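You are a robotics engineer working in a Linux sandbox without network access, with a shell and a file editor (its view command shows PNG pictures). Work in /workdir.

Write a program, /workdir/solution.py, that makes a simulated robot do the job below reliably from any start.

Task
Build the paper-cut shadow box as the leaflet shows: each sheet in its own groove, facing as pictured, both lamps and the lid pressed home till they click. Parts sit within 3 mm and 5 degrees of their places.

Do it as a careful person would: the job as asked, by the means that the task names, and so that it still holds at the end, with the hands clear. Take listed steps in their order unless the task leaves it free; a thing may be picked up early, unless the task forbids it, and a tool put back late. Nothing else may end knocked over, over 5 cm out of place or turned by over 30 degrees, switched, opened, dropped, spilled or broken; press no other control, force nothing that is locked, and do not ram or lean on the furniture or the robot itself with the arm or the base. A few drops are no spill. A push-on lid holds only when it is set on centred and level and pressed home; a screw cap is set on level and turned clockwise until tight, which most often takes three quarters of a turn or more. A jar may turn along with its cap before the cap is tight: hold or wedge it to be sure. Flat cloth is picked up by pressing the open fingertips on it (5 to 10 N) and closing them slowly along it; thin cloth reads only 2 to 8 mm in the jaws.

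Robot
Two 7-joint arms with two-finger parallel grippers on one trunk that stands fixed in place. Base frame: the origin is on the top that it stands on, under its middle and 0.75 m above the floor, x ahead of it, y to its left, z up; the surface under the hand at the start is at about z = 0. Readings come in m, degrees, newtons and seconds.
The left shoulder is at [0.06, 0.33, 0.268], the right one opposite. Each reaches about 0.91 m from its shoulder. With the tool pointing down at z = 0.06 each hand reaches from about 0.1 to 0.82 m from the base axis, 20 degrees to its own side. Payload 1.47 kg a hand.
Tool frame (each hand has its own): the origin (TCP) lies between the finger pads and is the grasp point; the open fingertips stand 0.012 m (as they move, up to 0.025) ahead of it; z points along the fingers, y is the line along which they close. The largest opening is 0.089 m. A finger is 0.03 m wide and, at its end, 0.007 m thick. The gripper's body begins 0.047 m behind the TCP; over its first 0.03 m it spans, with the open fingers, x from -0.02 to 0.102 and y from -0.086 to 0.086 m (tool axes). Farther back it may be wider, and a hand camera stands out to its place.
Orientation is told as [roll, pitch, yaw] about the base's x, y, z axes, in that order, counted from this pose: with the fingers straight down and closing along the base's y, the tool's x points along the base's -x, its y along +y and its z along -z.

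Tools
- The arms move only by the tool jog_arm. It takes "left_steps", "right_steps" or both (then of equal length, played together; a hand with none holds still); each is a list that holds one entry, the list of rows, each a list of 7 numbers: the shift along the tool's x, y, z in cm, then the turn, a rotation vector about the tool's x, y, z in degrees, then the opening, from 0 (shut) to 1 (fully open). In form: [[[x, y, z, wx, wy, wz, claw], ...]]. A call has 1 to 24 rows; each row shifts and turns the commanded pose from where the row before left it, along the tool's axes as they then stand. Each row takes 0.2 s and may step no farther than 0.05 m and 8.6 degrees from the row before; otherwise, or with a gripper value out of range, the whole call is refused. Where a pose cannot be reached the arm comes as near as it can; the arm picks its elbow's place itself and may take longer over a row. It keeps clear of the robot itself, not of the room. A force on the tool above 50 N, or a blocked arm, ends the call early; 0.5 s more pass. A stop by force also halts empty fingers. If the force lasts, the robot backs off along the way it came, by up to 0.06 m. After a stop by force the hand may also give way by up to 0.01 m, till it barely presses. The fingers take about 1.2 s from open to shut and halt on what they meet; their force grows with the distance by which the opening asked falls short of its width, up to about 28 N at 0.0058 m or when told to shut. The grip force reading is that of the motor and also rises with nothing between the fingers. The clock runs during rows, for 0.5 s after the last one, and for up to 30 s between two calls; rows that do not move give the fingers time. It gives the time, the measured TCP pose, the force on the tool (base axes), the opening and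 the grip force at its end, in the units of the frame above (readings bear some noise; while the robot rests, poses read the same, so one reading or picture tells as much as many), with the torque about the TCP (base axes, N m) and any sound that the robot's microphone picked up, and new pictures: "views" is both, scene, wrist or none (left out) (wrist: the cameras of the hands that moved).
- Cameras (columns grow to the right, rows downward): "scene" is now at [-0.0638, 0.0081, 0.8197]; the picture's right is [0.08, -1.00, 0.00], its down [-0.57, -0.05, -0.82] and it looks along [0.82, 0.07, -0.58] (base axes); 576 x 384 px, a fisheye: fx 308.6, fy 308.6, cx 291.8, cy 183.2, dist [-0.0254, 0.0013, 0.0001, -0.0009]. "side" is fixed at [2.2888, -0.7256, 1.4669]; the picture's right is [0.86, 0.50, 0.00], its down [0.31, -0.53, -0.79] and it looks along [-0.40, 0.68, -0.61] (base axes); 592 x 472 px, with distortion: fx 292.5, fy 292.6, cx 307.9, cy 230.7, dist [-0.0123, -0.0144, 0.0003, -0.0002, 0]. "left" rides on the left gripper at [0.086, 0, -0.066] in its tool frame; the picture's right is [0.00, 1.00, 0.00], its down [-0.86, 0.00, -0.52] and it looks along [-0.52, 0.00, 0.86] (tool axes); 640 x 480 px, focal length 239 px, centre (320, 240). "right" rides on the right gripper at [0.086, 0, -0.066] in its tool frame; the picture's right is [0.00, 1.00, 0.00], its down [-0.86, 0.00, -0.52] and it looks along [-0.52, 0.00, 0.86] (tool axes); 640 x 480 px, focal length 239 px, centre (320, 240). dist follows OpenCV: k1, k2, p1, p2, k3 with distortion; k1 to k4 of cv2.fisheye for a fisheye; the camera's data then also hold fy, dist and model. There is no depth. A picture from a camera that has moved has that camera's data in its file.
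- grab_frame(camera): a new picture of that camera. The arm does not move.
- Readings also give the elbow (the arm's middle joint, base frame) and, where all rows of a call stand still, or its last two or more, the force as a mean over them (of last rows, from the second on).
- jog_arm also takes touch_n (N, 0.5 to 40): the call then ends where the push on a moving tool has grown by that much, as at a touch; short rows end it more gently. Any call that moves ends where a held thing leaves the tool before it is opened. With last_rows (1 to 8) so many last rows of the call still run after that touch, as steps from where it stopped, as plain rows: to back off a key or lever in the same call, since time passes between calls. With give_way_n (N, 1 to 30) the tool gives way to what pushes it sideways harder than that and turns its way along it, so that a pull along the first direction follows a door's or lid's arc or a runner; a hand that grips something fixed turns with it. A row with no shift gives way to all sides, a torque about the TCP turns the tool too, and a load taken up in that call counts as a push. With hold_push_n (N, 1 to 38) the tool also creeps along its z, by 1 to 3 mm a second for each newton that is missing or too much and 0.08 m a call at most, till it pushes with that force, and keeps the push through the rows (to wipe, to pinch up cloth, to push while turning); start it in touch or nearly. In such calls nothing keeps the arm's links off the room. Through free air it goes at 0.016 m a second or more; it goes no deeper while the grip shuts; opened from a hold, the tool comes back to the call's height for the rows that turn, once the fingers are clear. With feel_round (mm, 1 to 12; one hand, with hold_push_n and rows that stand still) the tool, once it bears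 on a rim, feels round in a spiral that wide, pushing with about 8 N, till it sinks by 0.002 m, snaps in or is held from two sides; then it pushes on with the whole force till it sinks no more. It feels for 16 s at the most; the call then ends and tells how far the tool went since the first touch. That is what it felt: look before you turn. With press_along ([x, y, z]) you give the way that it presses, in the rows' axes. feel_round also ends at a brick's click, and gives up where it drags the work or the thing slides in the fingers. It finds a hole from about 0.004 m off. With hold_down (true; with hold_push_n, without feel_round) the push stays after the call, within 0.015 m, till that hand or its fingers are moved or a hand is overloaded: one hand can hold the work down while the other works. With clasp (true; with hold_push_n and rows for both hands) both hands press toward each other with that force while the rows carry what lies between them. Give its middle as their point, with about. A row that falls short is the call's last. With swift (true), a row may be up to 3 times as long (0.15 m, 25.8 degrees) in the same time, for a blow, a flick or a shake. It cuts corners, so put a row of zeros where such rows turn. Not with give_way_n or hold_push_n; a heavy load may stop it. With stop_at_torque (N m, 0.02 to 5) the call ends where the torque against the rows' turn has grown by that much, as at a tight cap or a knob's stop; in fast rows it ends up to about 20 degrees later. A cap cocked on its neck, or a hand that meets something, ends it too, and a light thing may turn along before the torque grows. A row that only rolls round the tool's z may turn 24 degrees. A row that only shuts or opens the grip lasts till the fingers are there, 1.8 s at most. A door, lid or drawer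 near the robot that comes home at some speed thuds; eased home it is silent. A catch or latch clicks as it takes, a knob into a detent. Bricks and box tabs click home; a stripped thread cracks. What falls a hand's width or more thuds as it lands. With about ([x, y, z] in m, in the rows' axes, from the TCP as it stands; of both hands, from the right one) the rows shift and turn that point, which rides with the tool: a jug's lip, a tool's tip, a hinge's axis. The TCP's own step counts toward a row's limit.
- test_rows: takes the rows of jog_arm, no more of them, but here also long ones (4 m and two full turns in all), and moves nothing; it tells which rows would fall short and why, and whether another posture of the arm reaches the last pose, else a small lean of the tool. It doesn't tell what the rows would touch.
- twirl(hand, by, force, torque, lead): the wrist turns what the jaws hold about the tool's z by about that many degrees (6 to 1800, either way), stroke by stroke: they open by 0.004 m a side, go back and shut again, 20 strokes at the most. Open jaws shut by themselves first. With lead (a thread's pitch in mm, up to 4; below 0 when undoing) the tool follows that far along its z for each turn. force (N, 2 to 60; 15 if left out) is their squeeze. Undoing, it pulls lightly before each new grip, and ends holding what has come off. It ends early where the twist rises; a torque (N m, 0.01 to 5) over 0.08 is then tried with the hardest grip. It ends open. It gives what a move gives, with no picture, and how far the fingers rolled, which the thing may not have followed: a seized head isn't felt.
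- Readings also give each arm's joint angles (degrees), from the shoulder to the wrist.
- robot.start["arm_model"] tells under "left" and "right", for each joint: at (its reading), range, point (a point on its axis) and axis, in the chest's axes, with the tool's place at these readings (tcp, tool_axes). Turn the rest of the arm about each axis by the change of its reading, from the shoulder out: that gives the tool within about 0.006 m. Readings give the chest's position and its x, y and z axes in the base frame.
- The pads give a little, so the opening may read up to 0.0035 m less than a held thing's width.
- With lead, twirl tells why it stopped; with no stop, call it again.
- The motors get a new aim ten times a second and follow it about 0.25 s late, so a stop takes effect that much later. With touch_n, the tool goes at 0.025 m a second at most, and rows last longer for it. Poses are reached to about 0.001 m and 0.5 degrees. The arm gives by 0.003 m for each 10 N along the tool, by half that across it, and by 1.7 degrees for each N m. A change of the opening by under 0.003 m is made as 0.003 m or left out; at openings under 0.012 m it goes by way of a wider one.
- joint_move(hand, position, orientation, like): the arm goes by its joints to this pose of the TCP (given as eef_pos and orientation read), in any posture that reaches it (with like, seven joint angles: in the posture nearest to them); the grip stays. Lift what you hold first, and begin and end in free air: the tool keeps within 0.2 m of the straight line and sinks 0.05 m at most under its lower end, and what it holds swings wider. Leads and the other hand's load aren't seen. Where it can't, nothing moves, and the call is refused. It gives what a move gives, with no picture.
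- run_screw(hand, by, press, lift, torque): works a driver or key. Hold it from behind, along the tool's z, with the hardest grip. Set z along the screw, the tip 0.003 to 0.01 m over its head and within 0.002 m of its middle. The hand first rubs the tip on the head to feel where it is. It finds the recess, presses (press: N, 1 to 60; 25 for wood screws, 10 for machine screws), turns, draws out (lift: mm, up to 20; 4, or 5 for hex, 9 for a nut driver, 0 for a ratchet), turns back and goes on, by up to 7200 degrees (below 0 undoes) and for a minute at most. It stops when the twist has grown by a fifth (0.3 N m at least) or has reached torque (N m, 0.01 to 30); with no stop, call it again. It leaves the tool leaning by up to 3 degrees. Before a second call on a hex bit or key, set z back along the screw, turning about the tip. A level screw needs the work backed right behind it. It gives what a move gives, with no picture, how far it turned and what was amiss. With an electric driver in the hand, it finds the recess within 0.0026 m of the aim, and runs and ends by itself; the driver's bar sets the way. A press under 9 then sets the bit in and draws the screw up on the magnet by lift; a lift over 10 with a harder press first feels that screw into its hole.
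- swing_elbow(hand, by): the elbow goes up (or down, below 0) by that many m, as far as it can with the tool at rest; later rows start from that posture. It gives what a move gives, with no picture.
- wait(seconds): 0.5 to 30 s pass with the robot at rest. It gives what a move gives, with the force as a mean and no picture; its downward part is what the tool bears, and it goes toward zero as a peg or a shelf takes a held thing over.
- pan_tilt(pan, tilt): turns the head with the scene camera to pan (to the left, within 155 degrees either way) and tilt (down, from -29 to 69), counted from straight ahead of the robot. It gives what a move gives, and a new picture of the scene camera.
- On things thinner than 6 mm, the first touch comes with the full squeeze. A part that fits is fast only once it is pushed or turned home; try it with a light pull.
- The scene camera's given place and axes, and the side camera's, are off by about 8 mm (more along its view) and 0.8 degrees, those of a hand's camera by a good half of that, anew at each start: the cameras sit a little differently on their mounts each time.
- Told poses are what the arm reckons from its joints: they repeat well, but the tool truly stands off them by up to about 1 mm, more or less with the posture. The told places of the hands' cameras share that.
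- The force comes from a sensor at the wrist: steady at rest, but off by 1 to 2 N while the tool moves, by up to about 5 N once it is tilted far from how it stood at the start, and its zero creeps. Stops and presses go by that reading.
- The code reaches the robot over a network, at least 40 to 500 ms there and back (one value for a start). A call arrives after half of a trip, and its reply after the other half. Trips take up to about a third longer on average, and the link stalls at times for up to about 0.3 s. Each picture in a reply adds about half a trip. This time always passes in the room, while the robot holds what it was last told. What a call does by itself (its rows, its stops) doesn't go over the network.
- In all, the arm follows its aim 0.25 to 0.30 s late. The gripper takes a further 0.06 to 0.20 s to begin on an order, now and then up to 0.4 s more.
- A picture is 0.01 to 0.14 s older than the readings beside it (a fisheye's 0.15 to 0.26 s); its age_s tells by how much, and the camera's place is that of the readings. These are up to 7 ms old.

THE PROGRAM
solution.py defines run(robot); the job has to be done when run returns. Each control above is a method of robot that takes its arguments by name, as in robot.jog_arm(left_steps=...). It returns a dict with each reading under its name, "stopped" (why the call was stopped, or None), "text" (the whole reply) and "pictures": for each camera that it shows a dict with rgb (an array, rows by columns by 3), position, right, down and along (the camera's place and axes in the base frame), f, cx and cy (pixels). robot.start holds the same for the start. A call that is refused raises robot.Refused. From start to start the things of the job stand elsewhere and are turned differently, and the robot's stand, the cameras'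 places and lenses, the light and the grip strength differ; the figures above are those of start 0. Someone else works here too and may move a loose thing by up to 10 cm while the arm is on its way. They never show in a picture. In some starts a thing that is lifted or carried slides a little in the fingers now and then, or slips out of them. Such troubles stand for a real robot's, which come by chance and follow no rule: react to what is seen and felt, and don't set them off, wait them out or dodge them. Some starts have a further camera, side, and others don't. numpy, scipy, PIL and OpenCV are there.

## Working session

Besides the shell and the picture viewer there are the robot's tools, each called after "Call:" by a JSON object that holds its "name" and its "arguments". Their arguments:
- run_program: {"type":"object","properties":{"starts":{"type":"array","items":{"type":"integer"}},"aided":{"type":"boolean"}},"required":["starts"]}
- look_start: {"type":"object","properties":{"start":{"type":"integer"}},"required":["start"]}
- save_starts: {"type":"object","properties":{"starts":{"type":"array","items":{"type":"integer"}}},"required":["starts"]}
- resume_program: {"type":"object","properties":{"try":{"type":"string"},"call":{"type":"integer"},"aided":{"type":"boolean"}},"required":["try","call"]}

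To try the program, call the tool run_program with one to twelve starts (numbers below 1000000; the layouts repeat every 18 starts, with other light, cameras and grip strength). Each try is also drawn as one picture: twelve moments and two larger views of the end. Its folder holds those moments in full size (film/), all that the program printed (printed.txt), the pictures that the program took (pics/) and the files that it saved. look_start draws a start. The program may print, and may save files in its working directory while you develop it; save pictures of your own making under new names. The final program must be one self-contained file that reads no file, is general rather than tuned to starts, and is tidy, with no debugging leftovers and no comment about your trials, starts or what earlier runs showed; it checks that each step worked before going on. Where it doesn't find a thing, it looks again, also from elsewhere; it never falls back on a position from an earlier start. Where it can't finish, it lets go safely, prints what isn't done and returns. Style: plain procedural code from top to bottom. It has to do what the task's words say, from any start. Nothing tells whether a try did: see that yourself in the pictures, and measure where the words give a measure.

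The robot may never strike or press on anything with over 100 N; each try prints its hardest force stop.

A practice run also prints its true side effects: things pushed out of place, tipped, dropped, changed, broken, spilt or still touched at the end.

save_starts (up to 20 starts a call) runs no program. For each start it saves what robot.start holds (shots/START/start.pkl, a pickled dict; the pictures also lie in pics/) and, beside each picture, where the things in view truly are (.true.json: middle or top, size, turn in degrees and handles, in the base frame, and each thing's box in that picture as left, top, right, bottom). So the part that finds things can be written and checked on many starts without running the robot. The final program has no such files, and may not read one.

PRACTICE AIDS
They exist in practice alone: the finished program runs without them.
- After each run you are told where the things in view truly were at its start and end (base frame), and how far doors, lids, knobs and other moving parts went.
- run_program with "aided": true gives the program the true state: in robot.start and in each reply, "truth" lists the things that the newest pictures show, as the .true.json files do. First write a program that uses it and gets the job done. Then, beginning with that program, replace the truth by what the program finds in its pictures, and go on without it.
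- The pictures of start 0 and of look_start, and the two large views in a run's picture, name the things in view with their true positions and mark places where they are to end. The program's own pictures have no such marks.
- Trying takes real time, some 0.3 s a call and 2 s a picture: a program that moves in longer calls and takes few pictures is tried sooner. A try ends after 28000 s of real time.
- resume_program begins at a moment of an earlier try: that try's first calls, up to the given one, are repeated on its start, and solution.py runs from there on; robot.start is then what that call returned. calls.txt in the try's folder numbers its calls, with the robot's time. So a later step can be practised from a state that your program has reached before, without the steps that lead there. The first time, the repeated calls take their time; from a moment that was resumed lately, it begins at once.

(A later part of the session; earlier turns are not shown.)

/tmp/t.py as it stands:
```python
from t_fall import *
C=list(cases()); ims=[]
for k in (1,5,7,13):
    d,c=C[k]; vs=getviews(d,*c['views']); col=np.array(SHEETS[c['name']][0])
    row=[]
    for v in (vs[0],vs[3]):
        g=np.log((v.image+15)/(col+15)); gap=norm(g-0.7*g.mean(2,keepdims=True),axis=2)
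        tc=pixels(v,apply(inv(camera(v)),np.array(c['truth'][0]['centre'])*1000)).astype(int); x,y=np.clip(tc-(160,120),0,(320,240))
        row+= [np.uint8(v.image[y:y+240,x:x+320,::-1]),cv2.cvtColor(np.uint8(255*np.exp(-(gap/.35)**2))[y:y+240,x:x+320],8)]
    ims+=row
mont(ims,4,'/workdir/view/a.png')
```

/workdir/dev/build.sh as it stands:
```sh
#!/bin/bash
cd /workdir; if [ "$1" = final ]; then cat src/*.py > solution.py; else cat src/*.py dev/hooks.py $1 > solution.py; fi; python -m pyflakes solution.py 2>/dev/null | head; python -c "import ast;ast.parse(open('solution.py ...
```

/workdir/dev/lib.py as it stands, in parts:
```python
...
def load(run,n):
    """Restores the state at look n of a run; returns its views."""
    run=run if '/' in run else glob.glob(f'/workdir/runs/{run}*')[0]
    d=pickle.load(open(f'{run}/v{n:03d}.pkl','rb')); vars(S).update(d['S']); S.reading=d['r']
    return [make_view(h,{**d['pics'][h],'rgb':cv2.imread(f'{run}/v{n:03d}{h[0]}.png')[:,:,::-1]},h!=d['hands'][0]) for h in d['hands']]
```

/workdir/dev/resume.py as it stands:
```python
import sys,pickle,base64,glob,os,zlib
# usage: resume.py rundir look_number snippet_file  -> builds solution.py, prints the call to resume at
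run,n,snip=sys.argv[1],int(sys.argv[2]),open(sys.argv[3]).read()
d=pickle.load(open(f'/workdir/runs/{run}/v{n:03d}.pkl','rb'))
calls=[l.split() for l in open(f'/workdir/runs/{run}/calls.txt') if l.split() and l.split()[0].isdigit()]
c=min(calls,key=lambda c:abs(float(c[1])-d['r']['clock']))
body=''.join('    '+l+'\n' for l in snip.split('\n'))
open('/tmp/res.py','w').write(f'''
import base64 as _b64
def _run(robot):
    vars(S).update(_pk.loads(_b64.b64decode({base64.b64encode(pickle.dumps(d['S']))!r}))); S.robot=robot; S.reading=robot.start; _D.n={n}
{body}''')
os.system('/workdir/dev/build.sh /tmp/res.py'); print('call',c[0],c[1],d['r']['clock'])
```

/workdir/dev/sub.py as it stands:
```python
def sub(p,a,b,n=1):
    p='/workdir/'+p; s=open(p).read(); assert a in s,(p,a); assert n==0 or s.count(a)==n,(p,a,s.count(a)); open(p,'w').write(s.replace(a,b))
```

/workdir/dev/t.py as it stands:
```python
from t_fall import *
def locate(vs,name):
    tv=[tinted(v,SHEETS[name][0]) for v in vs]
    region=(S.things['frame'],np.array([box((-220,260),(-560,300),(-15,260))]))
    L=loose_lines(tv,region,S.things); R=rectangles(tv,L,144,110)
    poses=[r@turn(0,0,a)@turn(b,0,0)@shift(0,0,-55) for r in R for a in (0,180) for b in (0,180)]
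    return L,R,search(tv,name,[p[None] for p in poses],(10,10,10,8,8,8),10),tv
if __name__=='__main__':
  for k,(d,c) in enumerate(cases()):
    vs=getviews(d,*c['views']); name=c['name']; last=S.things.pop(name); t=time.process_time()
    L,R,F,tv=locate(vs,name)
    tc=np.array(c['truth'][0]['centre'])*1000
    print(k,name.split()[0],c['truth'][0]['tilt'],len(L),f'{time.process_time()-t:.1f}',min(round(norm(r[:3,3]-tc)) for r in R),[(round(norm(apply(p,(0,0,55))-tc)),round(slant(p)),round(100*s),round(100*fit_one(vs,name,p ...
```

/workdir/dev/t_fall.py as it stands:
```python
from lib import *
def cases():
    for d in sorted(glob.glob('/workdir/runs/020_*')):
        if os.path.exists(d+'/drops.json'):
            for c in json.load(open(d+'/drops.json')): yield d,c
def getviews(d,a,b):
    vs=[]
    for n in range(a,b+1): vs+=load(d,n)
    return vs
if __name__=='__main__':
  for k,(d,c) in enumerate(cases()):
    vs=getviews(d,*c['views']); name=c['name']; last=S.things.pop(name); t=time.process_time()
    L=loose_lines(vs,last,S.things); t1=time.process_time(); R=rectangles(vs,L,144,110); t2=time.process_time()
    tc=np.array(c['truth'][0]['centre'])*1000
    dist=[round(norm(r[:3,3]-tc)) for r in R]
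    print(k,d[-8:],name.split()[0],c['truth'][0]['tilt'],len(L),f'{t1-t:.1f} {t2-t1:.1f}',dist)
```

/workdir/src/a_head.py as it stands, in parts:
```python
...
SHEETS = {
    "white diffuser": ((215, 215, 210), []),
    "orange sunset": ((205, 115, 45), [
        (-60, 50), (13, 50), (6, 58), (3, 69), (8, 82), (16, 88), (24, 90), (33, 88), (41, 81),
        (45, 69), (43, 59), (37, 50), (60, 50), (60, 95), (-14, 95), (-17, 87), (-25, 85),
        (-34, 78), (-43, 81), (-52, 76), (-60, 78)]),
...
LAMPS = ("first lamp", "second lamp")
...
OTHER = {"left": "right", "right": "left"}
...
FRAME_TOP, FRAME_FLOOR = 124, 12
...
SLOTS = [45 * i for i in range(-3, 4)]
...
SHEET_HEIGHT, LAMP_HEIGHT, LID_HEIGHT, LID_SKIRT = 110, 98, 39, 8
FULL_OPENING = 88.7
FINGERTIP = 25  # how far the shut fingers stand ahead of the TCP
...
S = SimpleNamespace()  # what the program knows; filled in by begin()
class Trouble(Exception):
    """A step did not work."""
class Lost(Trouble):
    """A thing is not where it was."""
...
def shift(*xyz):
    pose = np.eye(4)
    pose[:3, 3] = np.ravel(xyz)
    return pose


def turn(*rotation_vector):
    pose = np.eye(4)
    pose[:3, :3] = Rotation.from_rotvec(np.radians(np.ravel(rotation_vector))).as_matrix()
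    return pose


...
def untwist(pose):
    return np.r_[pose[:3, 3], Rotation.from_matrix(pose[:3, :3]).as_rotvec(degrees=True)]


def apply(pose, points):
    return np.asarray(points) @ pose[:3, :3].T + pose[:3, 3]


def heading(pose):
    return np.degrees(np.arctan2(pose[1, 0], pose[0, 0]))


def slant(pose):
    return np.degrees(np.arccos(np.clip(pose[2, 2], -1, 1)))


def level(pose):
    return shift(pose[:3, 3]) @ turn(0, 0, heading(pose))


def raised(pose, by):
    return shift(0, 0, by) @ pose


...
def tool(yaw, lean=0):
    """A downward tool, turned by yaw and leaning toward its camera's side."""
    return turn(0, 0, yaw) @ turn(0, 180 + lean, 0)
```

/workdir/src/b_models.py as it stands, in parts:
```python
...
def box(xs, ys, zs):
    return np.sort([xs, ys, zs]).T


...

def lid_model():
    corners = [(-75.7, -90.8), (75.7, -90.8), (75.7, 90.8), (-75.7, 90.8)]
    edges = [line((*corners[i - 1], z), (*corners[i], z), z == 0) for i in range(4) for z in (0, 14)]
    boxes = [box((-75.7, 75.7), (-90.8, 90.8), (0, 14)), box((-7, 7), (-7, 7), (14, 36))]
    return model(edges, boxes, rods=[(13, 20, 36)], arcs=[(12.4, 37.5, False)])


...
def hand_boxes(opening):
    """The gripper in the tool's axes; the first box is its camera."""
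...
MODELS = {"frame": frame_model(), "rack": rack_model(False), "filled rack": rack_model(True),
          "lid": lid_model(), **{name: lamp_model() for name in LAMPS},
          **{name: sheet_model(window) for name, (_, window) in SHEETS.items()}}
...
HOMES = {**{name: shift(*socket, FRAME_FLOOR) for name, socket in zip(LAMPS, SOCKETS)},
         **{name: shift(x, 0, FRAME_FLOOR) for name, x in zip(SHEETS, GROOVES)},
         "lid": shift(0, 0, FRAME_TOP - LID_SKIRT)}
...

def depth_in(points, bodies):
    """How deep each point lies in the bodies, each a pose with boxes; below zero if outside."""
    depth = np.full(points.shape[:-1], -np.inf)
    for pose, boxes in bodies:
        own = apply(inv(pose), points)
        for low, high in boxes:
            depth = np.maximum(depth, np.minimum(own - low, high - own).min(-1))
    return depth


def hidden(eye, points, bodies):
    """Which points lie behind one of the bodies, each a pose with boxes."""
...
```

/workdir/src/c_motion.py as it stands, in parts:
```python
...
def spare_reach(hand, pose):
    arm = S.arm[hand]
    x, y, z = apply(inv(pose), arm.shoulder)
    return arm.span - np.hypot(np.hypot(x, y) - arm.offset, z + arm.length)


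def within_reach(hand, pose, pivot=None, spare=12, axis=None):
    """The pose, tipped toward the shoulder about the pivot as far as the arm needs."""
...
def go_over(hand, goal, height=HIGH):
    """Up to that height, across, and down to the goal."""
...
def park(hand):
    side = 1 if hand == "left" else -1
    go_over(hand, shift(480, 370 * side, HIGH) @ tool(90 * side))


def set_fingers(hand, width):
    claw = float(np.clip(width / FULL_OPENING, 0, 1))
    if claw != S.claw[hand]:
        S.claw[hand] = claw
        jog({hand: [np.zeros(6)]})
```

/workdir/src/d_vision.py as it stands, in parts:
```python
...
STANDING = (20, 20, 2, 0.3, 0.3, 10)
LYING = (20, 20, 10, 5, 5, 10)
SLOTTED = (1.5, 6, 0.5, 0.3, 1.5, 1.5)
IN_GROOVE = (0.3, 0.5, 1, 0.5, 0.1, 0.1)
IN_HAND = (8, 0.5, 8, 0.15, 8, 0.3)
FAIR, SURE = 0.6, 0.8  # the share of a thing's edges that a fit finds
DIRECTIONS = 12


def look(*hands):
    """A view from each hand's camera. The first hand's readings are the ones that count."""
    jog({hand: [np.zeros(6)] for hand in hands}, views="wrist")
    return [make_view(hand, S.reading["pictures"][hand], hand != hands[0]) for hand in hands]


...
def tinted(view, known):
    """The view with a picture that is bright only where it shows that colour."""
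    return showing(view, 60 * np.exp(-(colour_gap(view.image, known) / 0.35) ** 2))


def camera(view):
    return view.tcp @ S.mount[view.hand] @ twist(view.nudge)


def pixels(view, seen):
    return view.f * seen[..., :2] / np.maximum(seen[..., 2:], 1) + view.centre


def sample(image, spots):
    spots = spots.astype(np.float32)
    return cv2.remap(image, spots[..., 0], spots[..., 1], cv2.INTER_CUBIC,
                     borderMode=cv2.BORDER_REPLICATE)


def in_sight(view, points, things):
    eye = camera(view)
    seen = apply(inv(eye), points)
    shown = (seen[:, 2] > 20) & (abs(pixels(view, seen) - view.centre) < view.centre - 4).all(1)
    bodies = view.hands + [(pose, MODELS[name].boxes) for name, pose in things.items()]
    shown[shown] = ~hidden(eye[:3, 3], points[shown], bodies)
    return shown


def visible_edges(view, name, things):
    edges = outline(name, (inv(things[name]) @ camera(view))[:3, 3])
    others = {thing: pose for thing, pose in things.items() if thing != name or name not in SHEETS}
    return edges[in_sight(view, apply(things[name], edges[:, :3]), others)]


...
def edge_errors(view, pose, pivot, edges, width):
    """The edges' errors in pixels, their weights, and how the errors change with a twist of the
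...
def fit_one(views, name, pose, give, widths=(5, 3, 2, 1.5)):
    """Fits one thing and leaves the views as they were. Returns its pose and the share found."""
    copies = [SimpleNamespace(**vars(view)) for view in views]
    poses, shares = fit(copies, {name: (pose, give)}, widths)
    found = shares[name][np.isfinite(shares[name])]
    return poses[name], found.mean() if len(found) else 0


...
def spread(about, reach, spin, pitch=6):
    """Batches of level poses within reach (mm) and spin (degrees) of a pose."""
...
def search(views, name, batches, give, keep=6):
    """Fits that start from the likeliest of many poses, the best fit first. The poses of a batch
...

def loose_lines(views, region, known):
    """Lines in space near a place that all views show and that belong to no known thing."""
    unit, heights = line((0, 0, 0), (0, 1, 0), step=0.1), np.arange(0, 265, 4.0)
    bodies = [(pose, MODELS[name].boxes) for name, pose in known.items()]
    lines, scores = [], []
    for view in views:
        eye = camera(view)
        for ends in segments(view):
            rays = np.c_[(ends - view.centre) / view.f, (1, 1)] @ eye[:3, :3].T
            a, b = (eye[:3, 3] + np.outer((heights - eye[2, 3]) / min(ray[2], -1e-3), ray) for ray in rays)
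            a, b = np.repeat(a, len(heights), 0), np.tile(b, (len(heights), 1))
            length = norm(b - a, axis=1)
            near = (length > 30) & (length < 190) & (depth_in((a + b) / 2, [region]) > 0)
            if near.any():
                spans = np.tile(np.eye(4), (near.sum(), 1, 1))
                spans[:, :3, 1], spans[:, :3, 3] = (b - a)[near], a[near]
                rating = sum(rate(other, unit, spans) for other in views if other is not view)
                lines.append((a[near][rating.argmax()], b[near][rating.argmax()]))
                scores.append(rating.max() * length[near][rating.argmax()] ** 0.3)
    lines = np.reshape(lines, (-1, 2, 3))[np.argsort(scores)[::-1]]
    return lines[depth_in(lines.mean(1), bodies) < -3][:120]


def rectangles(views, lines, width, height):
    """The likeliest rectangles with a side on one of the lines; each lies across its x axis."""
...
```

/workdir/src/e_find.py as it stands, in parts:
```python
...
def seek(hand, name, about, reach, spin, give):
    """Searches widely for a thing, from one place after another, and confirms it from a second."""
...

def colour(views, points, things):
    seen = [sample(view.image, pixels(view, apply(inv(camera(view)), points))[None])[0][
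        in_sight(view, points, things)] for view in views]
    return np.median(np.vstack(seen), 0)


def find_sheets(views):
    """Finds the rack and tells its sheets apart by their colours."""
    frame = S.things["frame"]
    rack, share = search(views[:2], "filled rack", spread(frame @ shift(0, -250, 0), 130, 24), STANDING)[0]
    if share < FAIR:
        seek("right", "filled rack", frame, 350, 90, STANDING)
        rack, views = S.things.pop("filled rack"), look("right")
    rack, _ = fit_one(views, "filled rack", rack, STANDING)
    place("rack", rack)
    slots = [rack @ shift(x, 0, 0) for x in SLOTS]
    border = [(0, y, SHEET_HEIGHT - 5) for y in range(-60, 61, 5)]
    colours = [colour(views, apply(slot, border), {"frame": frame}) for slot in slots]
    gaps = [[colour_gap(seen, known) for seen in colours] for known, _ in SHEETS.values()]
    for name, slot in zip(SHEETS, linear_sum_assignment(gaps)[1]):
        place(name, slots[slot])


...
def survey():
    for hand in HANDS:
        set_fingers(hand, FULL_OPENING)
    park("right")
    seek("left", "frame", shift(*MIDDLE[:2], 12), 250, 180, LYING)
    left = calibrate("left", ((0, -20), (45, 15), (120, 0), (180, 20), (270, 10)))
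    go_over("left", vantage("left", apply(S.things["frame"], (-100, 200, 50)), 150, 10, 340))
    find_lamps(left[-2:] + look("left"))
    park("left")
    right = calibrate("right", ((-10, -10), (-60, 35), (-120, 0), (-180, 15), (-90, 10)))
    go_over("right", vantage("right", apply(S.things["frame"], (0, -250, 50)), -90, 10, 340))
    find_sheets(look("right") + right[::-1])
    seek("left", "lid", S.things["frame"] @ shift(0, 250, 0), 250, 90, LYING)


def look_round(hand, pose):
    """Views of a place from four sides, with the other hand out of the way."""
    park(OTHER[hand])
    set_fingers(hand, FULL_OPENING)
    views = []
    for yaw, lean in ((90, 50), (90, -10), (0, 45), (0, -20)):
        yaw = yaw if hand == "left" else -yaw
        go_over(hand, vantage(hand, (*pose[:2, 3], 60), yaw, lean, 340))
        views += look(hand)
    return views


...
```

```bash
cd /workdir && python - <<'E'
import sys; sys.path.insert(0,'dev')
from sub import sub
sub('src/d_vision.py','''    return cv2.remap(image, spots[..., 0], spots[..., 1], cv2.INTER_CUBIC,
                     borderMode=cv2.BORDER_REPLICATE)''','''    return np.atleast_3d(cv2.remap(image, spots[..., 0], spots[..., 1], cv2.INTER_CUBIC,
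                                   borderMode=cv2.BORDER_REPLICATE))''')
E
cd dev; python t.py
```

```text
0 white 39 120 3.9 3 [(83, 179, 95, 97), (83, 179, 95, 97), (2, 39, 73, 83), (2, 39, 73, 83)]
1 orange 121 72 1.5 1 [(2, 121, 78, 78), (2, 121, 77, 78), (2, 121, 76, 78), (2, 121, 76, 78)]
2 purple 10 120 2.8 2 [(138, 0, 88, 85), (138, 0, 88, 85), (139, 1, 88, 85), (139, 1, 88, 85)]
3 orange 2 109 2.0 3 [(11, 179, 57, 66), (11, 179, 56, 66), (3, 0, 56, 87), (3, 0, 54, 87)]
4 purple 90 120 2.2 214 [(216, 2, 83, 89), (216, 2, 83, 89), (217, 177, 79, 84), (209, 28, 78, 33)]
5 green 137 120 2.1 2 [(2, 137, 70, 79), (1, 137, 70, 78), (3, 137, 64, 66), (2, 137, 62, 69)]
6 blue 90 36 1.5 1 [(5, 92, 54, 88), (5, 92, 54, 87), (5, 92, 53, 87), (5, 92, 53, 87)]
7 black 52 120 3.0 1 [(3, 53, 58, 73), (4, 52, 50, 66), (3, 127, 49, 64), (4, 128, 49, 65)]
8 green 0 120 2.4 3 [(2, 0, 73, 85), (2, 1, 71, 82), (14, 1, 62, 75), (15, 1, 60, 75)]
9 blue 46 31 1.5 1 [(1, 47, 69, 78), (4, 48, 64, 76), (1, 46, 63, 72), (4, 47, 54, 65)]
10 black 67 120 3.8 1 [(249, 9, 90, 89), (249, 9, 90, 89), (239, 14, 81, 85), (239, 15, 67, 86)]
11 orange 15 90 1.9 3 [(2, 164, 65, 66), (2, 164, 65, 66), (2, 164, 64, 66), (2, 164, 63, 68)]
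12 purple 0 120 2.5 6 [(148, 1, 83, 83), (148, 1, 81, 84), (148, 1, 81, 84), (155, 0, 81, 89)]
13 black 90 120 2.9 2 [(39, 5, 97, 97), (1, 90, 56, 71), (4, 90, 52, 61), (1, 90, 52, 77)]
14 green 146 120 2.2 2 [(4, 34, 67, 67), (4, 34, 67, 70), (2, 146, 67, 76), (2, 146, 67, 75)]
15 blue 1 23 1.3 1 [(26, 89, 57, 52), (26, 89, 57, 52), (5, 176, 41, 61), (6, 3, 41, 53)]
16 black 22 120 3.2 2 [(2, 22, 69, 72), (2, 22, 69, 72), (2, 159, 59, 64), (2, 158, 58, 65)]
17 blue 22 30 1.6 2 [(4, 20, 45, 81), (4, 20, 45, 81), (3, 160, 44, 67), (3, 160, 44, 65)]
18 black 90 120 3.1 4 [(65, 177, 74, 66), (65, 98, 54, 70), (65, 3, 53, 55), (3, 90, 53, 69)]
19 green 34 120 2.5 1 [(1, 35, 77, 77), (1, 35, 71, 74), (1, 145, 55, 77), (1, 145, 55, 75)]
20 purple 45 120 2.9 1 [(140, 0, 92, 93), (140, 0, 91, 93), (140, 0, 90, 93), (1, 45, 80, 84)]
21 green 10 120 2.0 3 [(1, 10, 76, 82), (1, 10, 76, 82), (1, 10, 72, 81), (1, 10, 72, 81)]
22 blue 7 46 1.6 2 [(2, 7, 69, 88), (2, 7, 69, 88), (2, 7, 67, 83), (17, 173, 64, 67)]
```

```bash
cd /workdir && python - <<'E'
import sys; sys.path.insert(0,'dev')
from sub import sub
sub('src/b_models.py','''def lid_model():''','''def sheet_points(name):
    """Points on a sheet's card, and points in its window."""
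    points = np.array([(0, y, z) for y in np.linspace(-67, 67, 23) for z in np.linspace(5, 105, 18)])
    window = np.float32(SHEETS[name][1] or [(0, -50)])
    inside = np.array([cv2.pointPolygonTest(window, point[1:], True) for point in points])
    return points[inside < -2], points[inside > 2]


def lid_model():''')
sub('src/b_models.py','''def depth_in(''','''def bodies_of(things, but=None):
    return [(pose, MODELS[name].boxes) for name, pose in things.items() if name != but]


def depth_in(''')
sub('src/d_vision.py','''    bodies = view.hands + [(pose, MODELS[name].boxes) for name, pose in things.items()]
    shown[shown] = ~hidden(eye[:3, 3], points[shown], bodies)''','''    shown[shown] = ~hidden(eye[:3, 3], points[shown], view.hands + bodies_of(things))''')
sub('src/d_vision.py','''def loose_lines(views, region, known):''','''def loose_lines(views, region):''')
sub('src/d_vision.py','''    bodies = [(pose, MODELS[name].boxes) for name, pose in known.items()]
''','')
sub('src/d_vision.py','''depth_in(lines.mean(1), bodies) < -3''','''depth_in(lines.mean(1), bodies_of(S.things)) < -3''')
sub('src/d_vision.py','''def visible_edges(''','''def seen_at(view, points, things):
    """What the picture shows at those of the points that are in sight."""
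    shown = sample(view.image, pixels(view, apply(inv(camera(view)), points))[None])[0]
    return shown[in_sight(view, points, things)]


def visible_edges(''')
sub('src/e_find.py','''def colour(views, points, things):
    seen = [sample(view.image, pixels(view, apply(inv(camera(view)), points))[None])[0][
        in_sight(view, points, things)] for view in views]
    return np.median(np.vstack(seen), 0)


''','')
sub('src/e_find.py','''    colours = [colour(views, apply(slot, border), {"frame": frame}) for slot in slots]
''','''    colours = [np.median(np.vstack([seen_at(view, apply(slot, border), {"frame": frame})
                                    for view in views]), 0) for slot in slots]
''')
E
cat > dev/t.py <<'E'
from t_fall import *
def evidence(views,tints,name,pose):
    card,window=sheet_points(name); e=a=0
    if (depth_in(apply(pose,card),bodies_of(S.things))>2).sum()>2: return -999,0,0
    for view,tint in zip(views,tints):
        edges=visible_edges(view,name,{**S.things,name:pose})
        if len(edges):
            error,weight,_,_=edge_errors(view,pose,np.eye(4),edges,1.5); e+=np.sum(((weight>0)&(abs(error)<1))-0.5)
        eye=(inv(pose)@camera(view))[:3,3]; facing=abs(eye[0])/norm(eye)
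        a+=facing*np.sum(seen_at(tint,apply(pose,card),S.things)/60-0.25)
        if len(window): a-=facing*0.5*np.sum(seen_at(tint,apply(pose,window),S.things)/60)
    return e+a,e,a
def locate(vs,name):
    tv=[tinted(v,SHEETS[name][0]) for v in vs]
    region=(S.things['frame'],np.array([box((-220,260),(-560,300),(-15,260))]))
    L=loose_lines(tv,region); R=rectangles(tv,L,144,110)
    poses=[r@turn(0,0,a)@turn(b,0,0)@shift(0,0,-55) for r in R for a in (0,180) for b in (0,180)]
    poses=sorted(poses,key=lambda p:-evidence(vs,tv,name,p)[2])[:12]
    F=[fit_one(vs,name,p,(10,10,10,8,8,8)) for p in poses]
    F=[(p,s,evidence(vs,tv,name,p)) for p,s in F]
    return L,R,sorted(F,key=lambda f:-f[2][0]),tv
if __name__=='__main__':
  for k,(d,c) in enumerate(cases()):
    vs=getviews(d,*c['views']); name=c['name']; last=S.things.pop(name); t=time.process_time()
    L,R,F,tv=locate(vs,name)
    tc=np.array(c['truth'][0]['centre'])*1000
    print(k,name.split()[0],c['truth'][0]['tilt'],round(c['truth'][0]['yaw']-90),f'{time.process_time()-t:.1f}',*[(round(norm(apply(p,(0,0,55))-tc)),round(slant(p)),round(heading(p)),round(100*s),round(e[1]),round(e[2])) for p,s,e in F[:4]])
E
cd dev; python t.py
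```

```text
0 white 39 4 4.6 (2, 141, 3, 80, 176, 257) (2, 141, -177, 80, 176, 257) (1, 39, 3, 83, 178, 206) (1, 39, -177, 83, 178, 206)
1 orange 121 -213 2.3 (1, 121, 2, 84, 174, 126) (1, 121, 2, 79, 172, 126) (1, 121, 2, 80, 172, 126) (1, 121, 2, 83, 172, 126)
2 purple 10 17 3.6 (1, 9, 16, 81, 227, 178) (1, 10, 16, 85, 217, 178) (2, 10, -164, 77, 160, 173) (1, 8, -163, 57, 98, 173)
3 orange 2 3 2.2 (2, 3, 3, 82, 109, 41) (1, 2, 3, 90, 80, 41) (3, 3, -177, 79, 92, 23) (1, 178, 3, 59, 62, 42)
4 purple 90 -260 2.2 (215, 2, 4, 94, 117, 0) (215, 2, -176, 94, 116, 0) (216, 176, 5, 88, 38, -8) (216, 176, -175, 88, 38, -8)
5 green 137 -195 2.6 (2, 137, 2, 79, 179, 75) (2, 137, 2, 79, 178, 75) (2, 137, -178, 70, 135, 64) (1, 137, 1, 66, 112, 75)
6 blue 90 -2 2.1 (1, 91, -179, 77, 298, 220) (2, 91, 171, 88, 296, 221) (2, 91, 172, 88, 296, 221) (2, 91, 172, 88, 296, 221)
7 black 52 -21 3.3 (3, 52, 3, 73, 231, 77) (3, 52, 3, 73, 231, 77) (3, 52, 3, 70, 230, 77) (3, 52, -177, 67, 169, 52)
8 green 0 5 2.5 (2, 0, 4, 86, 94, 22) (3, 0, 4, 71, 90, 21) (4, 0, 4, 70, 84, 21) (2, 1, -176, 82, 74, 20)
9 blue 46 3 1.9 (1, 47, -12, 80, 266, 141) (1, 47, -12, 81, 264, 140) (1, 47, -12, 78, 258, 141) (1, 47, -12, 73, 242, 146)
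10 black 67 -42 3.5 (1, 67, 4, 71, 202, 107) (2, 113, -175, 61, 120, 85) (1, 67, -176, 61, 110, 61) (2, 113, 5, 59, 96, 56)
11 orange 15 3 2.1 (1, 16, 3, 86, 148, 58) (1, 16, 3, 86, 146, 58) (2, 17, 3, 66, 134, 57) (2, 15, 3, 72, 88, 51)
12 purple 0 5 3.0 (6, 4, 4, 72, 31, 20) (7, 6, -176, 84, 32, 17) (18, 94, 8, 44, -8, 23) (19, 94, -173, 43, -7, 22)
13 black 90 -87 3.3 (1, 90, 3, 74, 125, 30) (1, 90, 3, 72, 122, 30) (1, 90, 3, 73, 122, 30) (1, 90, 3, 78, 90, 9)
14 green 146 -176 2.9 (1, 146, 4, 67, 86, 69) (1, 146, 4, 68, 84, 69) (2, 146, -176, 66, 64, 61) (2, 146, -176, 62, 54, 60)
15 blue 1 2 1.7 (3, 2, 2, 71, 160, 6) (3, 1, 2, 72, 136, 6) (3, 2, -178, 70, 122, 5) (1, 4, -178, 64, 22, 6)
16 black 22 -3 4.1 (1, 22, 1, 74, 244, 75) (1, 22, 1, 74, 244, 75) (1, 22, 1, 70, 244, 75) (1, 22, 1, 74, 242, 75)
17 blue 22 0 2.5 (1, 21, 4, 66, 286, 107) (1, 21, 4, 81, 286, 107) (1, 21, 4, 81, 284, 107) (1, 21, 4, 81, 284, 107)
18 black 90 -92 3.4 (2, 90, 4, 71, 122, 39) (2, 90, 4, 71, 122, 39) (2, 90, 4, 71, 122, 39) (2, 90, 4, 71, 118, 39)
19 green 34 4 3.3 (1, 34, 3, 75, 145, 43) (1, 34, 4, 75, 144, 43) (1, 34, -176, 72, 118, 35) (1, 34, -176, 72, 118, 35)
20 purple 45 13 3.9 (1, 44, -1, 84, 282, 318) (1, 44, -1, 86, 277, 320) (2, 44, -1, 86, 262, 325) (1, 44, 0, 74, 264, 323)
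21 green 10 3 2.7 (1, 10, 3, 82, 172, 60) (1, 10, 2, 65, 106, 61) (2, 10, 3, 63, 104, 60) (3, 13, 3, 80, 100, 52)
22 blue 7 4 2.2 (0, 7, 4, 89, 340, 62) (0, 7, 4, 90, 340, 62) (0, 7, -176, 85, 288, 52) (0, 7, -176, 85, 286, 52)
```

```bash
cd /workdir && python - <<'E'
import pickle,numpy as np
s=pickle.load(open('shots/0/start.pkl','rb')); a=s['arm_model']['right']
for k,v in a.items(): print(k,np.round(v,3).tolist())
E
cat > /tmp/snip.py <<'E'
def tr(*goals):
    rows=[];a=S.aim['right']
    for g in goals: rows+= [untwist(inv(a)@g)/(10,10,10,1,1,1)]; a=g
    try:
        r=robot.test_rows(right_steps=[[[*map(float,x),1.0] for x in rows]]); print({k:v for k,v in r.items() if k not in('pictures',)})
    except Exception as e: print('EXC',repr(e))
tr(shift(550,-250,200)@tool(-90,30))
tr(shift(550,-250,200)@tool(-90,80),shift(550,-300,50)@tool(-90,80))
tr(shift(550,-250,200)@tool(0,-80),shift(550,-250,60)@tool(0,-80))
tr(shift(550,-250,200)@tool(0,70))
tr(shift(550,-250,200)@tool(-90,-70))
tr(shift(950,-250,200)@tool(-90,0))
E
python dev/resume.py 020_start2 15 /tmp/snip.py
```

```text
at [108.05, -36.13, -80.25, 90.53, -35.68, 95.21, -153.72]
range [[-175.0, 175.0], [-116.0, 118.0], [-175.0, 175.0], [-3.0, 181.0], [-175.0, 175.0], [-95.0, 178.0], [-175.0, 175.0]]
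point [[0.06, -0.33, 0.0], [0.06, -0.33, 0.0], [0.114, -0.494, 0.237], [0.16, -0.471, 0.242], [0.481, -0.364, 0.336], [0.481, -0.364, 0.336], [0.549, -0.33, 0.239]]
axis [[0.0, 0.0, 1.0], [-0.951, -0.31, 0.0], [0.183, -0.561, 0.808], [-0.408, 0.704, 0.581], [0.893, 0.441, 0.092], [-0.442, 0.897, 0.0], [0.001, 0.001, -1.0]]
1286 solution.py
call 41 101.7 101.7Traceback (most recent call last):
  File "<stdin>", line 3, in <module>
    return _wrapfunc(a, 'round', decimals=decimals, out=out)
    return _wrapit(obj, method, *args, **kwds)
    result = getattr(arr, method)(*args, **kwds)
numpy._core._exceptions._UFuncOutputCastingError: Cannot cast ufunc 'multiply' output from dtype('float64') to dtype('bool') with casting rule 'same_kind'
```

Call:
{"name": "resume_program", "arguments": {"try": "runs/020_start2", "call": 41, "aided": true}}

```text
start 2: the program ran to its end; ended at 105 s after 6 calls; force stops 0; side effects: none; picture: runs/021_start2/film.png
truly, at the start (base frame, m): grooved frame middle [0.61, 0.001, 0.074], turned 93.0 degrees; gold-edged pane middle [0.659, -0.237, 0.067], turned 93.0 degrees; black fir cutout middle [0.569, -0.242, 0.067], turned 93.0 degrees; blue boat cutout middle [0.749, -0.232, 0.067], turned 93.0 degrees; green hill cutout middle [0.524, -0.245, 0.067], turned 93.0 degrees; purple mountain cutout middle [0.704, -0.234, 0.067], turned 93.0 degrees; orange sunset cutout middle [0.614, -0.239, 0.067], turned 93.0 degrees; white diffuser middle [0.479, -0.247, 0.067], turned 93.0 degrees; battery lamp middle [0.479, 0.184, 0.061], turned 93.0 degrees; battery lamp middle [0.474, 0.273, 0.061], turned 93.0 degrees; oak lid middle [0.686, 0.222, 0.031], turned 100.0 degrees; tied bouquet middle [0.137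, -0.672, 0.221], turned 90.0 degrees; leaflet middle [0.264, 0.016, 0.133], turned 92.0 degrees; glass jar middle [0.153, -0.665, 0.079], turned 90.0 degrees
truly, at the end (base frame, m): grooved frame middle [0.61, 0.001, 0.074], turned 93.0 degrees; gold-edged pane middle [0.659, -0.237, 0.067], turned 93.0 degrees; black fir cutout middle [0.569, -0.242, 0.067], turned 93.0 degrees; blue boat cutout middle [0.749, -0.232, 0.067], turned 93.0 degrees; green hill cutout middle [0.524, -0.245, 0.067], turned 93.0 degrees; purple mountain cutout middle [0.704, -0.234, 0.067], turned 93.0 degrees; orange sunset cutout middle [0.614, -0.239, 0.067], turned 93.0 degrees; white diffuser middle [0.479, -0.247, 0.067], turned 93.0 degrees; battery lamp middle [0.479, 0.184, 0.061], turned 93.0 degrees; battery lamp middle [0.474, 0.273, 0.061], turned 93.0 degrees; oak lid middle [0.686, 0.222, 0.031], turned 100.0 degrees; shadow box board middle [0.6, 0.0, 0.021], turned 93.0 degrees
{'stopped': None, 'text': 'right hand would fall short: row 1 (row 1: the arm is stretched; short by 0.235 m and 7.0 degrees; no clear posture reaches
```

```bash
cd /workdir && cat $(ls -d runs/021*)/log.txt | cut -c1-700
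```

```text
{'stopped': None, 'text': 'every row is in reach', 'every row is in reach': '', 'truth': [{'name': 'grooved frame', 'centre': [0.61, 0.001, 0.074], 'size': [0.17, 0.14, 0.124], 'yaw': 93.0, 'tilt': 0, 'foot_top_z': [0.012, 0.136]}, {'name': 'gold-edged pane', 'centre': [0.659, -0.237, 0.067], 'size': [0.144, 0.003, 0.11], 'yaw': 93.0, 'tilt': 0, 'foot_top_z': [0.012, 0.122]}, {'name': 'black fir cutout', 'centre': [0.569, -0.242, 0.067], 'size': [0.144, 0.003, 0.11], 'yaw': 93.0, 'tilt': 0, 'foot_top_z': [0.012, 0.122]}, {'name': 'blue boat cutout', 'centre': [0.749, -0.232, 0.067], 'size': [0.144, 0.003, 0.11], 'yaw': 93.0, 'tilt': 0, 'foot_top_z': [0.012, 0.122]}, {'name': 'green hill cuto
{'stopped': None, 'text': 'every row is in reach', 'every row is in reach': '', 'truth': [{'name': 'grooved frame', 'centre': [0.61, 0.001, 0.074], 'size': [0.17, 0.14, 0.124], 'yaw': 93.0, 'tilt': 0, 'foot_top_z': [0.012, 0.136]}, {'name': 'gold-edged pane', 'centre': [0.659, -0.237, 0.067], 'size': [0.144, 0.003, 0.11], 'yaw': 93.0, 'tilt': 0, 'foot_top_z': [0.012, 0.122]}, {'name': 'black fir cutout', 'centre': [0.569, -0.242, 0.067], 'size': [0.144, 0.003, 0.11], 'yaw': 93.0, 'tilt': 0, 'foot_top_z': [0.012, 0.122]}, {'name': 'blue boat cutout', 'centre': [0.749, -0.232, 0.067], 'size': [0.144, 0.003, 0.11], 'yaw': 93.0, 'tilt': 0, 'foot_top_z': [0.012, 0.122]}, {'name': 'green hill cuto
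{'stopped': None, 'text': 'every row is in reach', 'every row is in reach': '', 'truth': [{'name': 'grooved frame', 'centre': [0.61, 0.001, 0.074], 'size': [0.17, 0.14, 0.124], 'yaw': 93.0, 'tilt': 0, 'foot_top_z': [0.012, 0.136]}, {'name': 'gold-edged pane', 'centre': [0.659, -0.237, 0.067], 'size': [0.144, 0.003, 0.11], 'yaw': 93.0, 'tilt': 0, 'foot_top_z': [0.012, 0.122]}, {'name': 'black fir cutout', 'centre': [0.569, -0.242, 0.067], 'size': [0.144, 0.003, 0.11], 'yaw': 93.0, 'tilt': 0, 'foot_top_z': [0.012, 0.122]}, {'name': 'blue boat cutout', 'centre': [0.749, -0.232, 0.067], 'size': [0.144, 0.003, 0.11], 'yaw': 93.0, 'tilt': 0, 'foot_top_z': [0.012, 0.122]}, {'name': 'green hill cuto
{'stopped': None, 'text': 'right hand would fall short: row 1 (row 1: the arm is stretched; short by 0.066 m and 48.0 degrees; no clear posture reaches the last pose from here)', 'right hand would fall short': 'row 1 (row 1: the arm is stretched; short by 0.066 m and 48.0 degrees; no clear posture reaches the last pose from here)', 'truth': [{'name': 'grooved frame', 'centre': [0.61, 0.001, 0.074], 'size': [0.17, 0.14, 0.124], 'yaw': 93.0, 'tilt': 0, 'foot_top_z': [0.012, 0.136]}, {'name': 'gold-edged pane', 'centre': [0.659, -0.237, 0.067], 'size': [0.144, 0.003, 0.11], 'yaw': 93.0, 'tilt': 0, 'foot_top_z': [0.012, 0.122]}, {'name': 'black fir cutout', 'centre': [0.569, -0.242, 0.067], 'siz
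{'stopped': None, 'text': 'every row is in reach', 'every row is in reach': '', 'truth': [{'name': 'grooved frame', 'centre': [0.61, 0.001, 0.074], 'size': [0.17, 0.14, 0.124], 'yaw': 93.0, 'tilt': 0, 'foot_top_z': [0.012, 0.136]}, {'name': 'gold-edged pane', 'centre': [0.659, -0.237, 0.067], 'size': [0.144, 0.003, 0.11], 'yaw': 93.0, 'tilt': 0, 'foot_top_z': [0.012, 0.122]}, {'name': 'black fir cutout', 'centre': [0.569, -0.242, 0.067], 'size': [0.144, 0.003, 0.11], 'yaw': 93.0, 'tilt': 0, 'foot_top_z': [0.012, 0.122]}, {'name': 'blue boat cutout', 'centre': [0.749, -0.232, 0.067], 'size': [0.144, 0.003, 0.11], 'yaw': 93.0, 'tilt': 0, 'foot_top_z': [0.012, 0.122]}, {'name': 'green hill cuto
{'stopped': None, 'text': 'right hand would fall short: row 1 (row 1: the arm is stretched; short by 0.235 m and 7.0 degrees; no clear posture reaches the last pose from here)', 'right hand would fall short': 'row 1 (row 1: the arm is stretched; short by 0.235 m and 7.0 degrees; no clear posture reaches the last pose from here)', 'truth': [{'name': 'grooved frame', 'centre': [0.61, 0.001, 0.074], 'size': [0.17, 0.14, 0.124], 'yaw': 93.0, 'tilt': 0, 'foot_top_z': [0.012, 0.136]}, {'name': 'gold-edged pane', 'centre': [0.659, -0.237, 0.067], 'size': [0.144, 0.003, 0.11], 'yaw': 93.0, 'tilt': 0, 'foot_top_z': [0.012, 0.122]}, {'name': 'black fir cutout', 'centre': [0.569, -0.242, 0.067], 'size'
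rss 96 cpu 1
```

```bash
cd /workdir && python - <<'E'
import sys; sys.path.insert(0,'dev')
from sub import sub
s=open('src/e_find.py').read()
s=s[:s.index('def look_round')]+'''def look_round(hand, about):
    """Views of a place from four sides, with the other hand out of the way."""
    park(OTHER[hand])
    set_fingers(hand, FULL_OPENING)
    views = []
    for yaw in (0, 90, 180, 270):
        pose = shift(*about[:2], 300) @ tool(yaw if hand == "left" else -yaw) @ shift(80, 0, 0)
        go_over(hand, within_reach(hand, pose, np.array([*about[:2], 150])))
        views += look(hand)
    return views


def evidence(views, tints, name, pose):
    """How much the pictures speak for a sheet at that pose: by its edges, and by its colour."""
    card, window = (apply(pose, points) for points in sheet_points(name))
    by_edges = by_colour = 0
    if np.sum(depth_in(card, bodies_of(S.things)) > 2) > 2:
        return -np.inf, -np.inf
    for view, tint in zip(views, tints):
        edges = visible_edges(view, name, {**S.things, name: pose})
        if len(edges):
            error, weight, _, _ = edge_errors(view, pose, np.eye(4), edges, 1.5)
            by_edges += np.sum(((weight > 0) & (abs(error) < 1)) - 0.5)
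        eye = (inv(pose) @ camera(view))[:3, 3]
        on_card, in_window = (seen_at(tint, points, S.things) / TINT for points in (card, window))
        by_colour += abs(eye[0]) / norm(eye) * (np.sum(on_card - 0.25) - np.sum(in_window) / 2)
    return by_edges, by_colour


def fallen_sheet(views, name, last):
    """Finds a sheet in any pose. Of ways round that look alike, it takes the nearest to the last."""
    tints = [tinted(view, SHEETS[name][0]) for view in views]
    region = S.things["frame"], [box((-220, 260), (-560, 300), (-15, 260))]
    ways = [turn(0, 0, a) @ turn(b, 0, 0) @ shift(0, 0, -SHEET_HEIGHT / 2) for a in (0, 180) for b in (0, 180)]
    poses = [middle @ way for middle in rectangles(tints, loose_lines(tints, region), 144, SHEET_HEIGHT)
             for way in ways]
    poses += [pose for pose in rests(name) if vacant(name, pose)]
    poses.sort(key=lambda pose: -evidence(views, tints, name, pose)[1])
    poses = [fit_one(views, name, pose, LOOSE)[0] for pose in poses[:14]]
    middle = max(poses, key=lambda pose: sum(evidence(views, tints, name, pose))) @ inv(ways[0])
    pose = max((middle @ way for way in ways), key=lambda pose: sum(evidence(views, tints, name, pose))
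               + 3 * np.sum((pose * last)[:3, :3]))
    by_edges, by_colour = evidence(views, tints, name, pose)
    return pose if by_edges > 20 and by_colour > 1 else None


def rests(name):
    return ([S.things["rack"] @ shift(x, 0, 0) for x in SLOTS]
            + [S.things["frame"] @ HOMES[sheet] for sheet in SHEETS])


def vacant(name, pose):
    """Whether a part would be clear of the other parts there."""
    others = {other: at for other, at in S.things.items() if other in HOMES and other != name}
    return depth_in(apply(pose, MODELS[name].boxes.mean(1)), bodies_of(others)).max() < -5


def find_again(hand, name):
    """Looks for a thing that has slipped out of the fingers or was moved."""
    last = S.things[name]
    if name == "frame":
        park(hand)
        return seek(OTHER[hand], name, last, 200, 45, STANDING)
    about = (last + S.stores[name])[:3, 3] / 2
    for target in (about, last[:3, 3], about - (0, 150, 0) if name in SHEETS else about + (0, 150, 0)):
        views = look_round(hand, target)
        del S.things[name]
        if name in SHEETS:
            pose = fallen_sheet(views, name, last)
        else:
            floor = S.things["frame"][2, 3]
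            heights = (0, FRAME_FLOOR) if name in LAMPS else (0, FRAME_TOP - LID_SKIRT, FRAME_TOP)
            found = [fitted for z in heights for fitted in search(
                views, name, spread(shift(*target[:2], floor + z), 150, 90 * (name == "lid")), LYING)]
            pose, share = max([fitted for fitted in found if vacant(name, fitted[0])],
                              key=lambda fitted: fitted[1], default=(None, 0))
            pose = pose if share > FAIR else None
        S.things[name] = last if pose is None else pose
        if pose is not None:
            return
    raise Lost(name)


'''
s=s.replace('''    seek("left", "lid", S.things["frame"] @ shift(0, 250, 0), 250, 90, LYING)
''','''    seek("left", "lid", S.things["frame"] @ shift(0, 250, 0), 250, 90, LYING)
    S.stores = dict(S.things)
''')
open('src/e_find.py','w').write(s)
sub('src/d_vision.py','''60 * np.exp(-(colour_gap''','''TINT * np.exp(-(colour_gap''')
sub('src/d_vision.py','''DIRECTIONS = 12
''','''DIRECTIONS = 12
TINT = 60
''')
sub('src/d_vision.py','''IN_GROOVE =''','''LOOSE = (10, 10, 10, 8, 8, 8)
IN_GROOVE =''')
sub('src/d_vision.py','''    shown = sample(view.image,''','''    if not len(points):
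        return points
    shown = sample(view.image,''')
open('src/f0_plan.py','w').write('''# ---------------------------------------------------------------- grasping what lies askew

def hand_points(width):
    """Points on the gripper's surface, close together on the fingers, and on the wrist."""
    points = []
    for low, high in [*hand_boxes(width), box((-60, 60), (-60, 60), (-330, -200))]:
        counts = np.int_((high - low) / (5 if high[2] > -20 else 12)) + 2
        grid = np.stack(np.meshgrid(*map(np.linspace, low, high, counts)), -1).reshape(-1, 3)
        points.append(grid[((grid == low) | (grid == high)).sum(1) > 1])
    return np.vstack(points)


def obstacles():
    """All known things, the board, and the room that the leaflet behind the frame takes."""
    room = [box((-900, 900), (-900, 900), (-200, 0)), box((-900, -215), (-400, 400), (0, 270))]
    return bodies_of(S.things) + [(level(S.things["frame"]), room)]


def free(hand, pose, points, bodies):
    """Whether the hand can come down and straight on to that pose without touching anything."""
    back = pose @ shift(0, 0, -35)
    if pose[2, 2] > -0.2 or min(spare_reach(hand, pose), spare_reach(hand, raised(back, 30))) < 8:
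        return False
    return all(depth_in(apply(at, points), bodies).max() < -2
               for at in (pose, pose @ shift(0, 0, -15), back, raised(back, 40)))


def edge_grasp(quarter, along, lean):
    """The TCP in a sheet's axes with the fingers over one of its edges; 0 is the top edge."""
    depth = 20 - 15 * abs(np.sin(np.radians(lean)))
    half = 72 if quarter % 180 else SHEET_HEIGHT / 2
    return (shift(0, 0, SHEET_HEIGHT / 2) @ turn(quarter, 0, 0) @ shift(0, along, half - depth)
            @ tool(-90, lean) @ shift(0, 0, -FINGERTIP))


def plan(hand, name, grasps, goals, width):
    """The most upright free grasp that serves for the first goal that can be served at all."""
    source, points, bodies = S.things[name], hand_points(width), obstacles()
    grasps = sorted(grasps, key=lambda grasp: (source @ grasp)[2, 2])
    grasps = [grasp for grasp in grasps if free(hand, source @ grasp, points, bodies)]
    del bodies[list(S.things).index(name)]
    for goal in goals:
        for grasp in sorted(grasps, key=lambda grasp: max((source @ grasp)[2, 2], (goal @ grasp)[2, 2])):
            if (goal @ grasp)[2, 2] < -0.45 and free(hand, goal @ grasp, points, bodies):
                return grasp, goal
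    raise Trouble("the fingers cannot get at it where it lies")


''')
E
cat > dev/t.py <<'E'
from t_fall import *
out=[]
for k,(d,c) in enumerate(cases()):
    vs=getviews(d,*c['views']); name=c['name']; last=S.things.pop(name); t=time.process_time()
    p=fallen_sheet(vs,name,last); tc=np.array(c['truth'][0]['centre'])*1000
    print(k,name.split()[0],c['truth'][0]['tilt'],f'{time.process_time()-t:.1f}',None if p is None else (round(norm(apply(p,(0,0,55))-tc)),round(slant(p)),round(heading(p))))
    if p is not None: out.append((k,name,{**S.things,name:p},S.arm))
pickle.dump(out,open('/tmp/fallen.pkl','wb'))
E
cat > dev/t9.py <<'E'
from lib import *
for k,name,S.things,S.arm in pickle.load(open('/tmp/fallen.pkl','rb')):
    t=time.process_time(); P=S.things[name]; pts=hand_points(16); B=obstacles()
    std=[l for l in (25,35,45) if free('right',P@edge_grasp(0,0,l),pts,B)]
    keys=[(q,a,l,r) for q in (0,90,180,270) for a in range(-54,55,18) if abs(a)<40 or q%180==0 for l in range(-60,61,15) for r in (0,180)]
    G=[edge_grasp(*x[:3])@turn(0,0,x[3]) for x in keys]
    slots=[S.things['rack']@shift(x,0,0) for x in SLOTS]; slots=sorted([s for s in slots if vacant(name,s)],key=lambda s:abs(s[0,3]-550))
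    ways=[np.eye(4),turn(0,0,180)]+[shift(0,-66,72)@turn(0,0,f)@turn(q,0,0)@shift(0,0,-55) for q in (90,270) for f in (0,180)]
    goals=[s@w for w in ways for s in slots]
    try:
        g,goal=plan('right',name,G,goals,16); i=[j for j,x in enumerate(goals) if x is goal][0]
        r=(keys[[j for j,x in enumerate(G) if x is g][0]],'way',i//len(slots),'slants',round(180-slant(P@g)),round(180-slant(goal@g)))
    except Trouble: r=None
    print(k,name.split()[0],round(slant(P)),'normal z',round(P[2,0],2),'std',std,r,f'{time.process_time()-t:.1f}s',len(pts))
E
cd dev; python t.py; python t9.py
```

```text
0 white 39 4.9 (2, 141, 3)
1 orange 121 2.6 (1, 121, 2)
2 purple 10 3.8 (1, 9, 16)
3 orange 2 2.7 (2, 3, 3)
4 purple 90 2.8 None
5 green 137 3.1 (2, 137, 2)
6 blue 90 2.6 (1, 91, -179)
7 black 52 4.4 (3, 52, 3)
8 green 0 3.1 (2, 0, 4)
9 blue 46 2.4 (1, 47, -12)
10 black 67 4.3 (1, 67, 4)
11 orange 15 2.9 (1, 16, 3)
12 purple 0 3.4 (6, 4, 4)
13 black 90 3.7 (1, 90, 3)
14 green 146 3.1 (1, 146, 4)
15 blue 1 2.4 (3, 2, 2)
16 black 22 4.1 (1, 22, 1)
17 blue 22 2.6 (1, 21, 4)
18 black 90 3.6 (2, 90, 4)
19 green 34 3.5 (1, 34, 3)
20 purple 45 4.2 (1, 44, -1)
21 green 10 3.1 (1, 10, 3)
22 blue 7 2.5 (0, 7, 4)
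0 white 141 normal z -0.01 std [] ((270, -36, -30, 0), 'way', 2, 'slants', 21, 30) 0.7s 780
1 orange 121 normal z 0.63 std [] ((270, -36, 30, 0), 'way', 0, 'slants', 76, 60) 0.5s 780
2 purple 9 normal z -0.13 std [25, 35, 45] ((0, -54, 0, 0), 'way', 0, 'slants', 9, 0) 1.0s 780
3 orange 3 normal z -0.04 std [25, 35, 45] ((0, -54, 0, 0), 'way', 0, 'slants', 3, 0) 1.1s 780
5 green 137 normal z 0.38 std [] ((180, -54, 60, 0), 'way', 2, 'slants', 31, 30) 1.1s 780
6 blue 91 normal z -1.0 std [] None 0.0s 780
7 black 52 normal z -0.4 std [] ((0, 18, -30, 0), 'way', 0, 'slants', 29, 30) 0.3s 780
8 green 0 normal z -0.01 std [25, 35, 45] ((0, -54, 0, 0), 'way', 0, 'slants', 0, 0) 1.1s 780
9 blue 47 normal z 0.68 std [] None 0.4s 780
10 black 67 normal z -0.59 std [] ((270, -18, 60, 180), 'way', 0, 'slants', 46, 30) 0.5s 780
11 orange 16 normal z 0.0 std [25, 35, 45] ((0, -54, -15, 0), 'way', 0, 'slants', 1, 15) 1.5s 780
12 purple 4 normal z 0.08 std [25, 35, 45] ((0, -54, 0, 0), 'way', 0, 'slants', 4, 0) 1.1s 780
13 black 90 normal z 0.02 std [] ((90, -36, 0, 0), 'way', 4, 'slants', 1, 0) 0.5s 780
14 green 146 normal z -0.01 std [] ((270, -36, -30, 0), 'way', 2, 'slants', 26, 30) 1.0s 780
15 blue 2 normal z 0.03 std [25, 35, 45] ((0, -54, 0, 0), 'way', 0, 'slants', 2, 0) 1.1s 780
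16 black 22 normal z -0.2 std [25, 35, 45] ((0, -18, -15, 0), 'way', 0, 'slants', 12, 15) 0.8s 780
17 blue 21 normal z -0.25 std [25, 35, 45] ((0, -54, -15, 0), 'way', 0, 'slants', 14, 15) 0.9s 780
18 black 90 normal z -0.0 std [] ((90, -36, 0, 0), 'way', 4, 'slants', 0, 0) 0.5s 780
19 green 34 normal z -0.02 std [35, 45] ((90, 18, -60, 0), 'way', 0, 'slants', 4, 30) 0.8s 780
20 purple 44 normal z 0.64 std [] ((90, 18, -60, 0), 'way', 0, 'slants', 61, 30) 0.4s 780
21 green 10 normal z -0.17 std [25, 35, 45] ((0, -54, 0, 0), 'way', 0, 'slants', 10, 0) 1.2s 780
22 blue 7 normal z 0.0 std [25, 35, 45] ((0, -54, 0, 0), 'way', 0, 'slants', 7, 0) 1.2s 780
```

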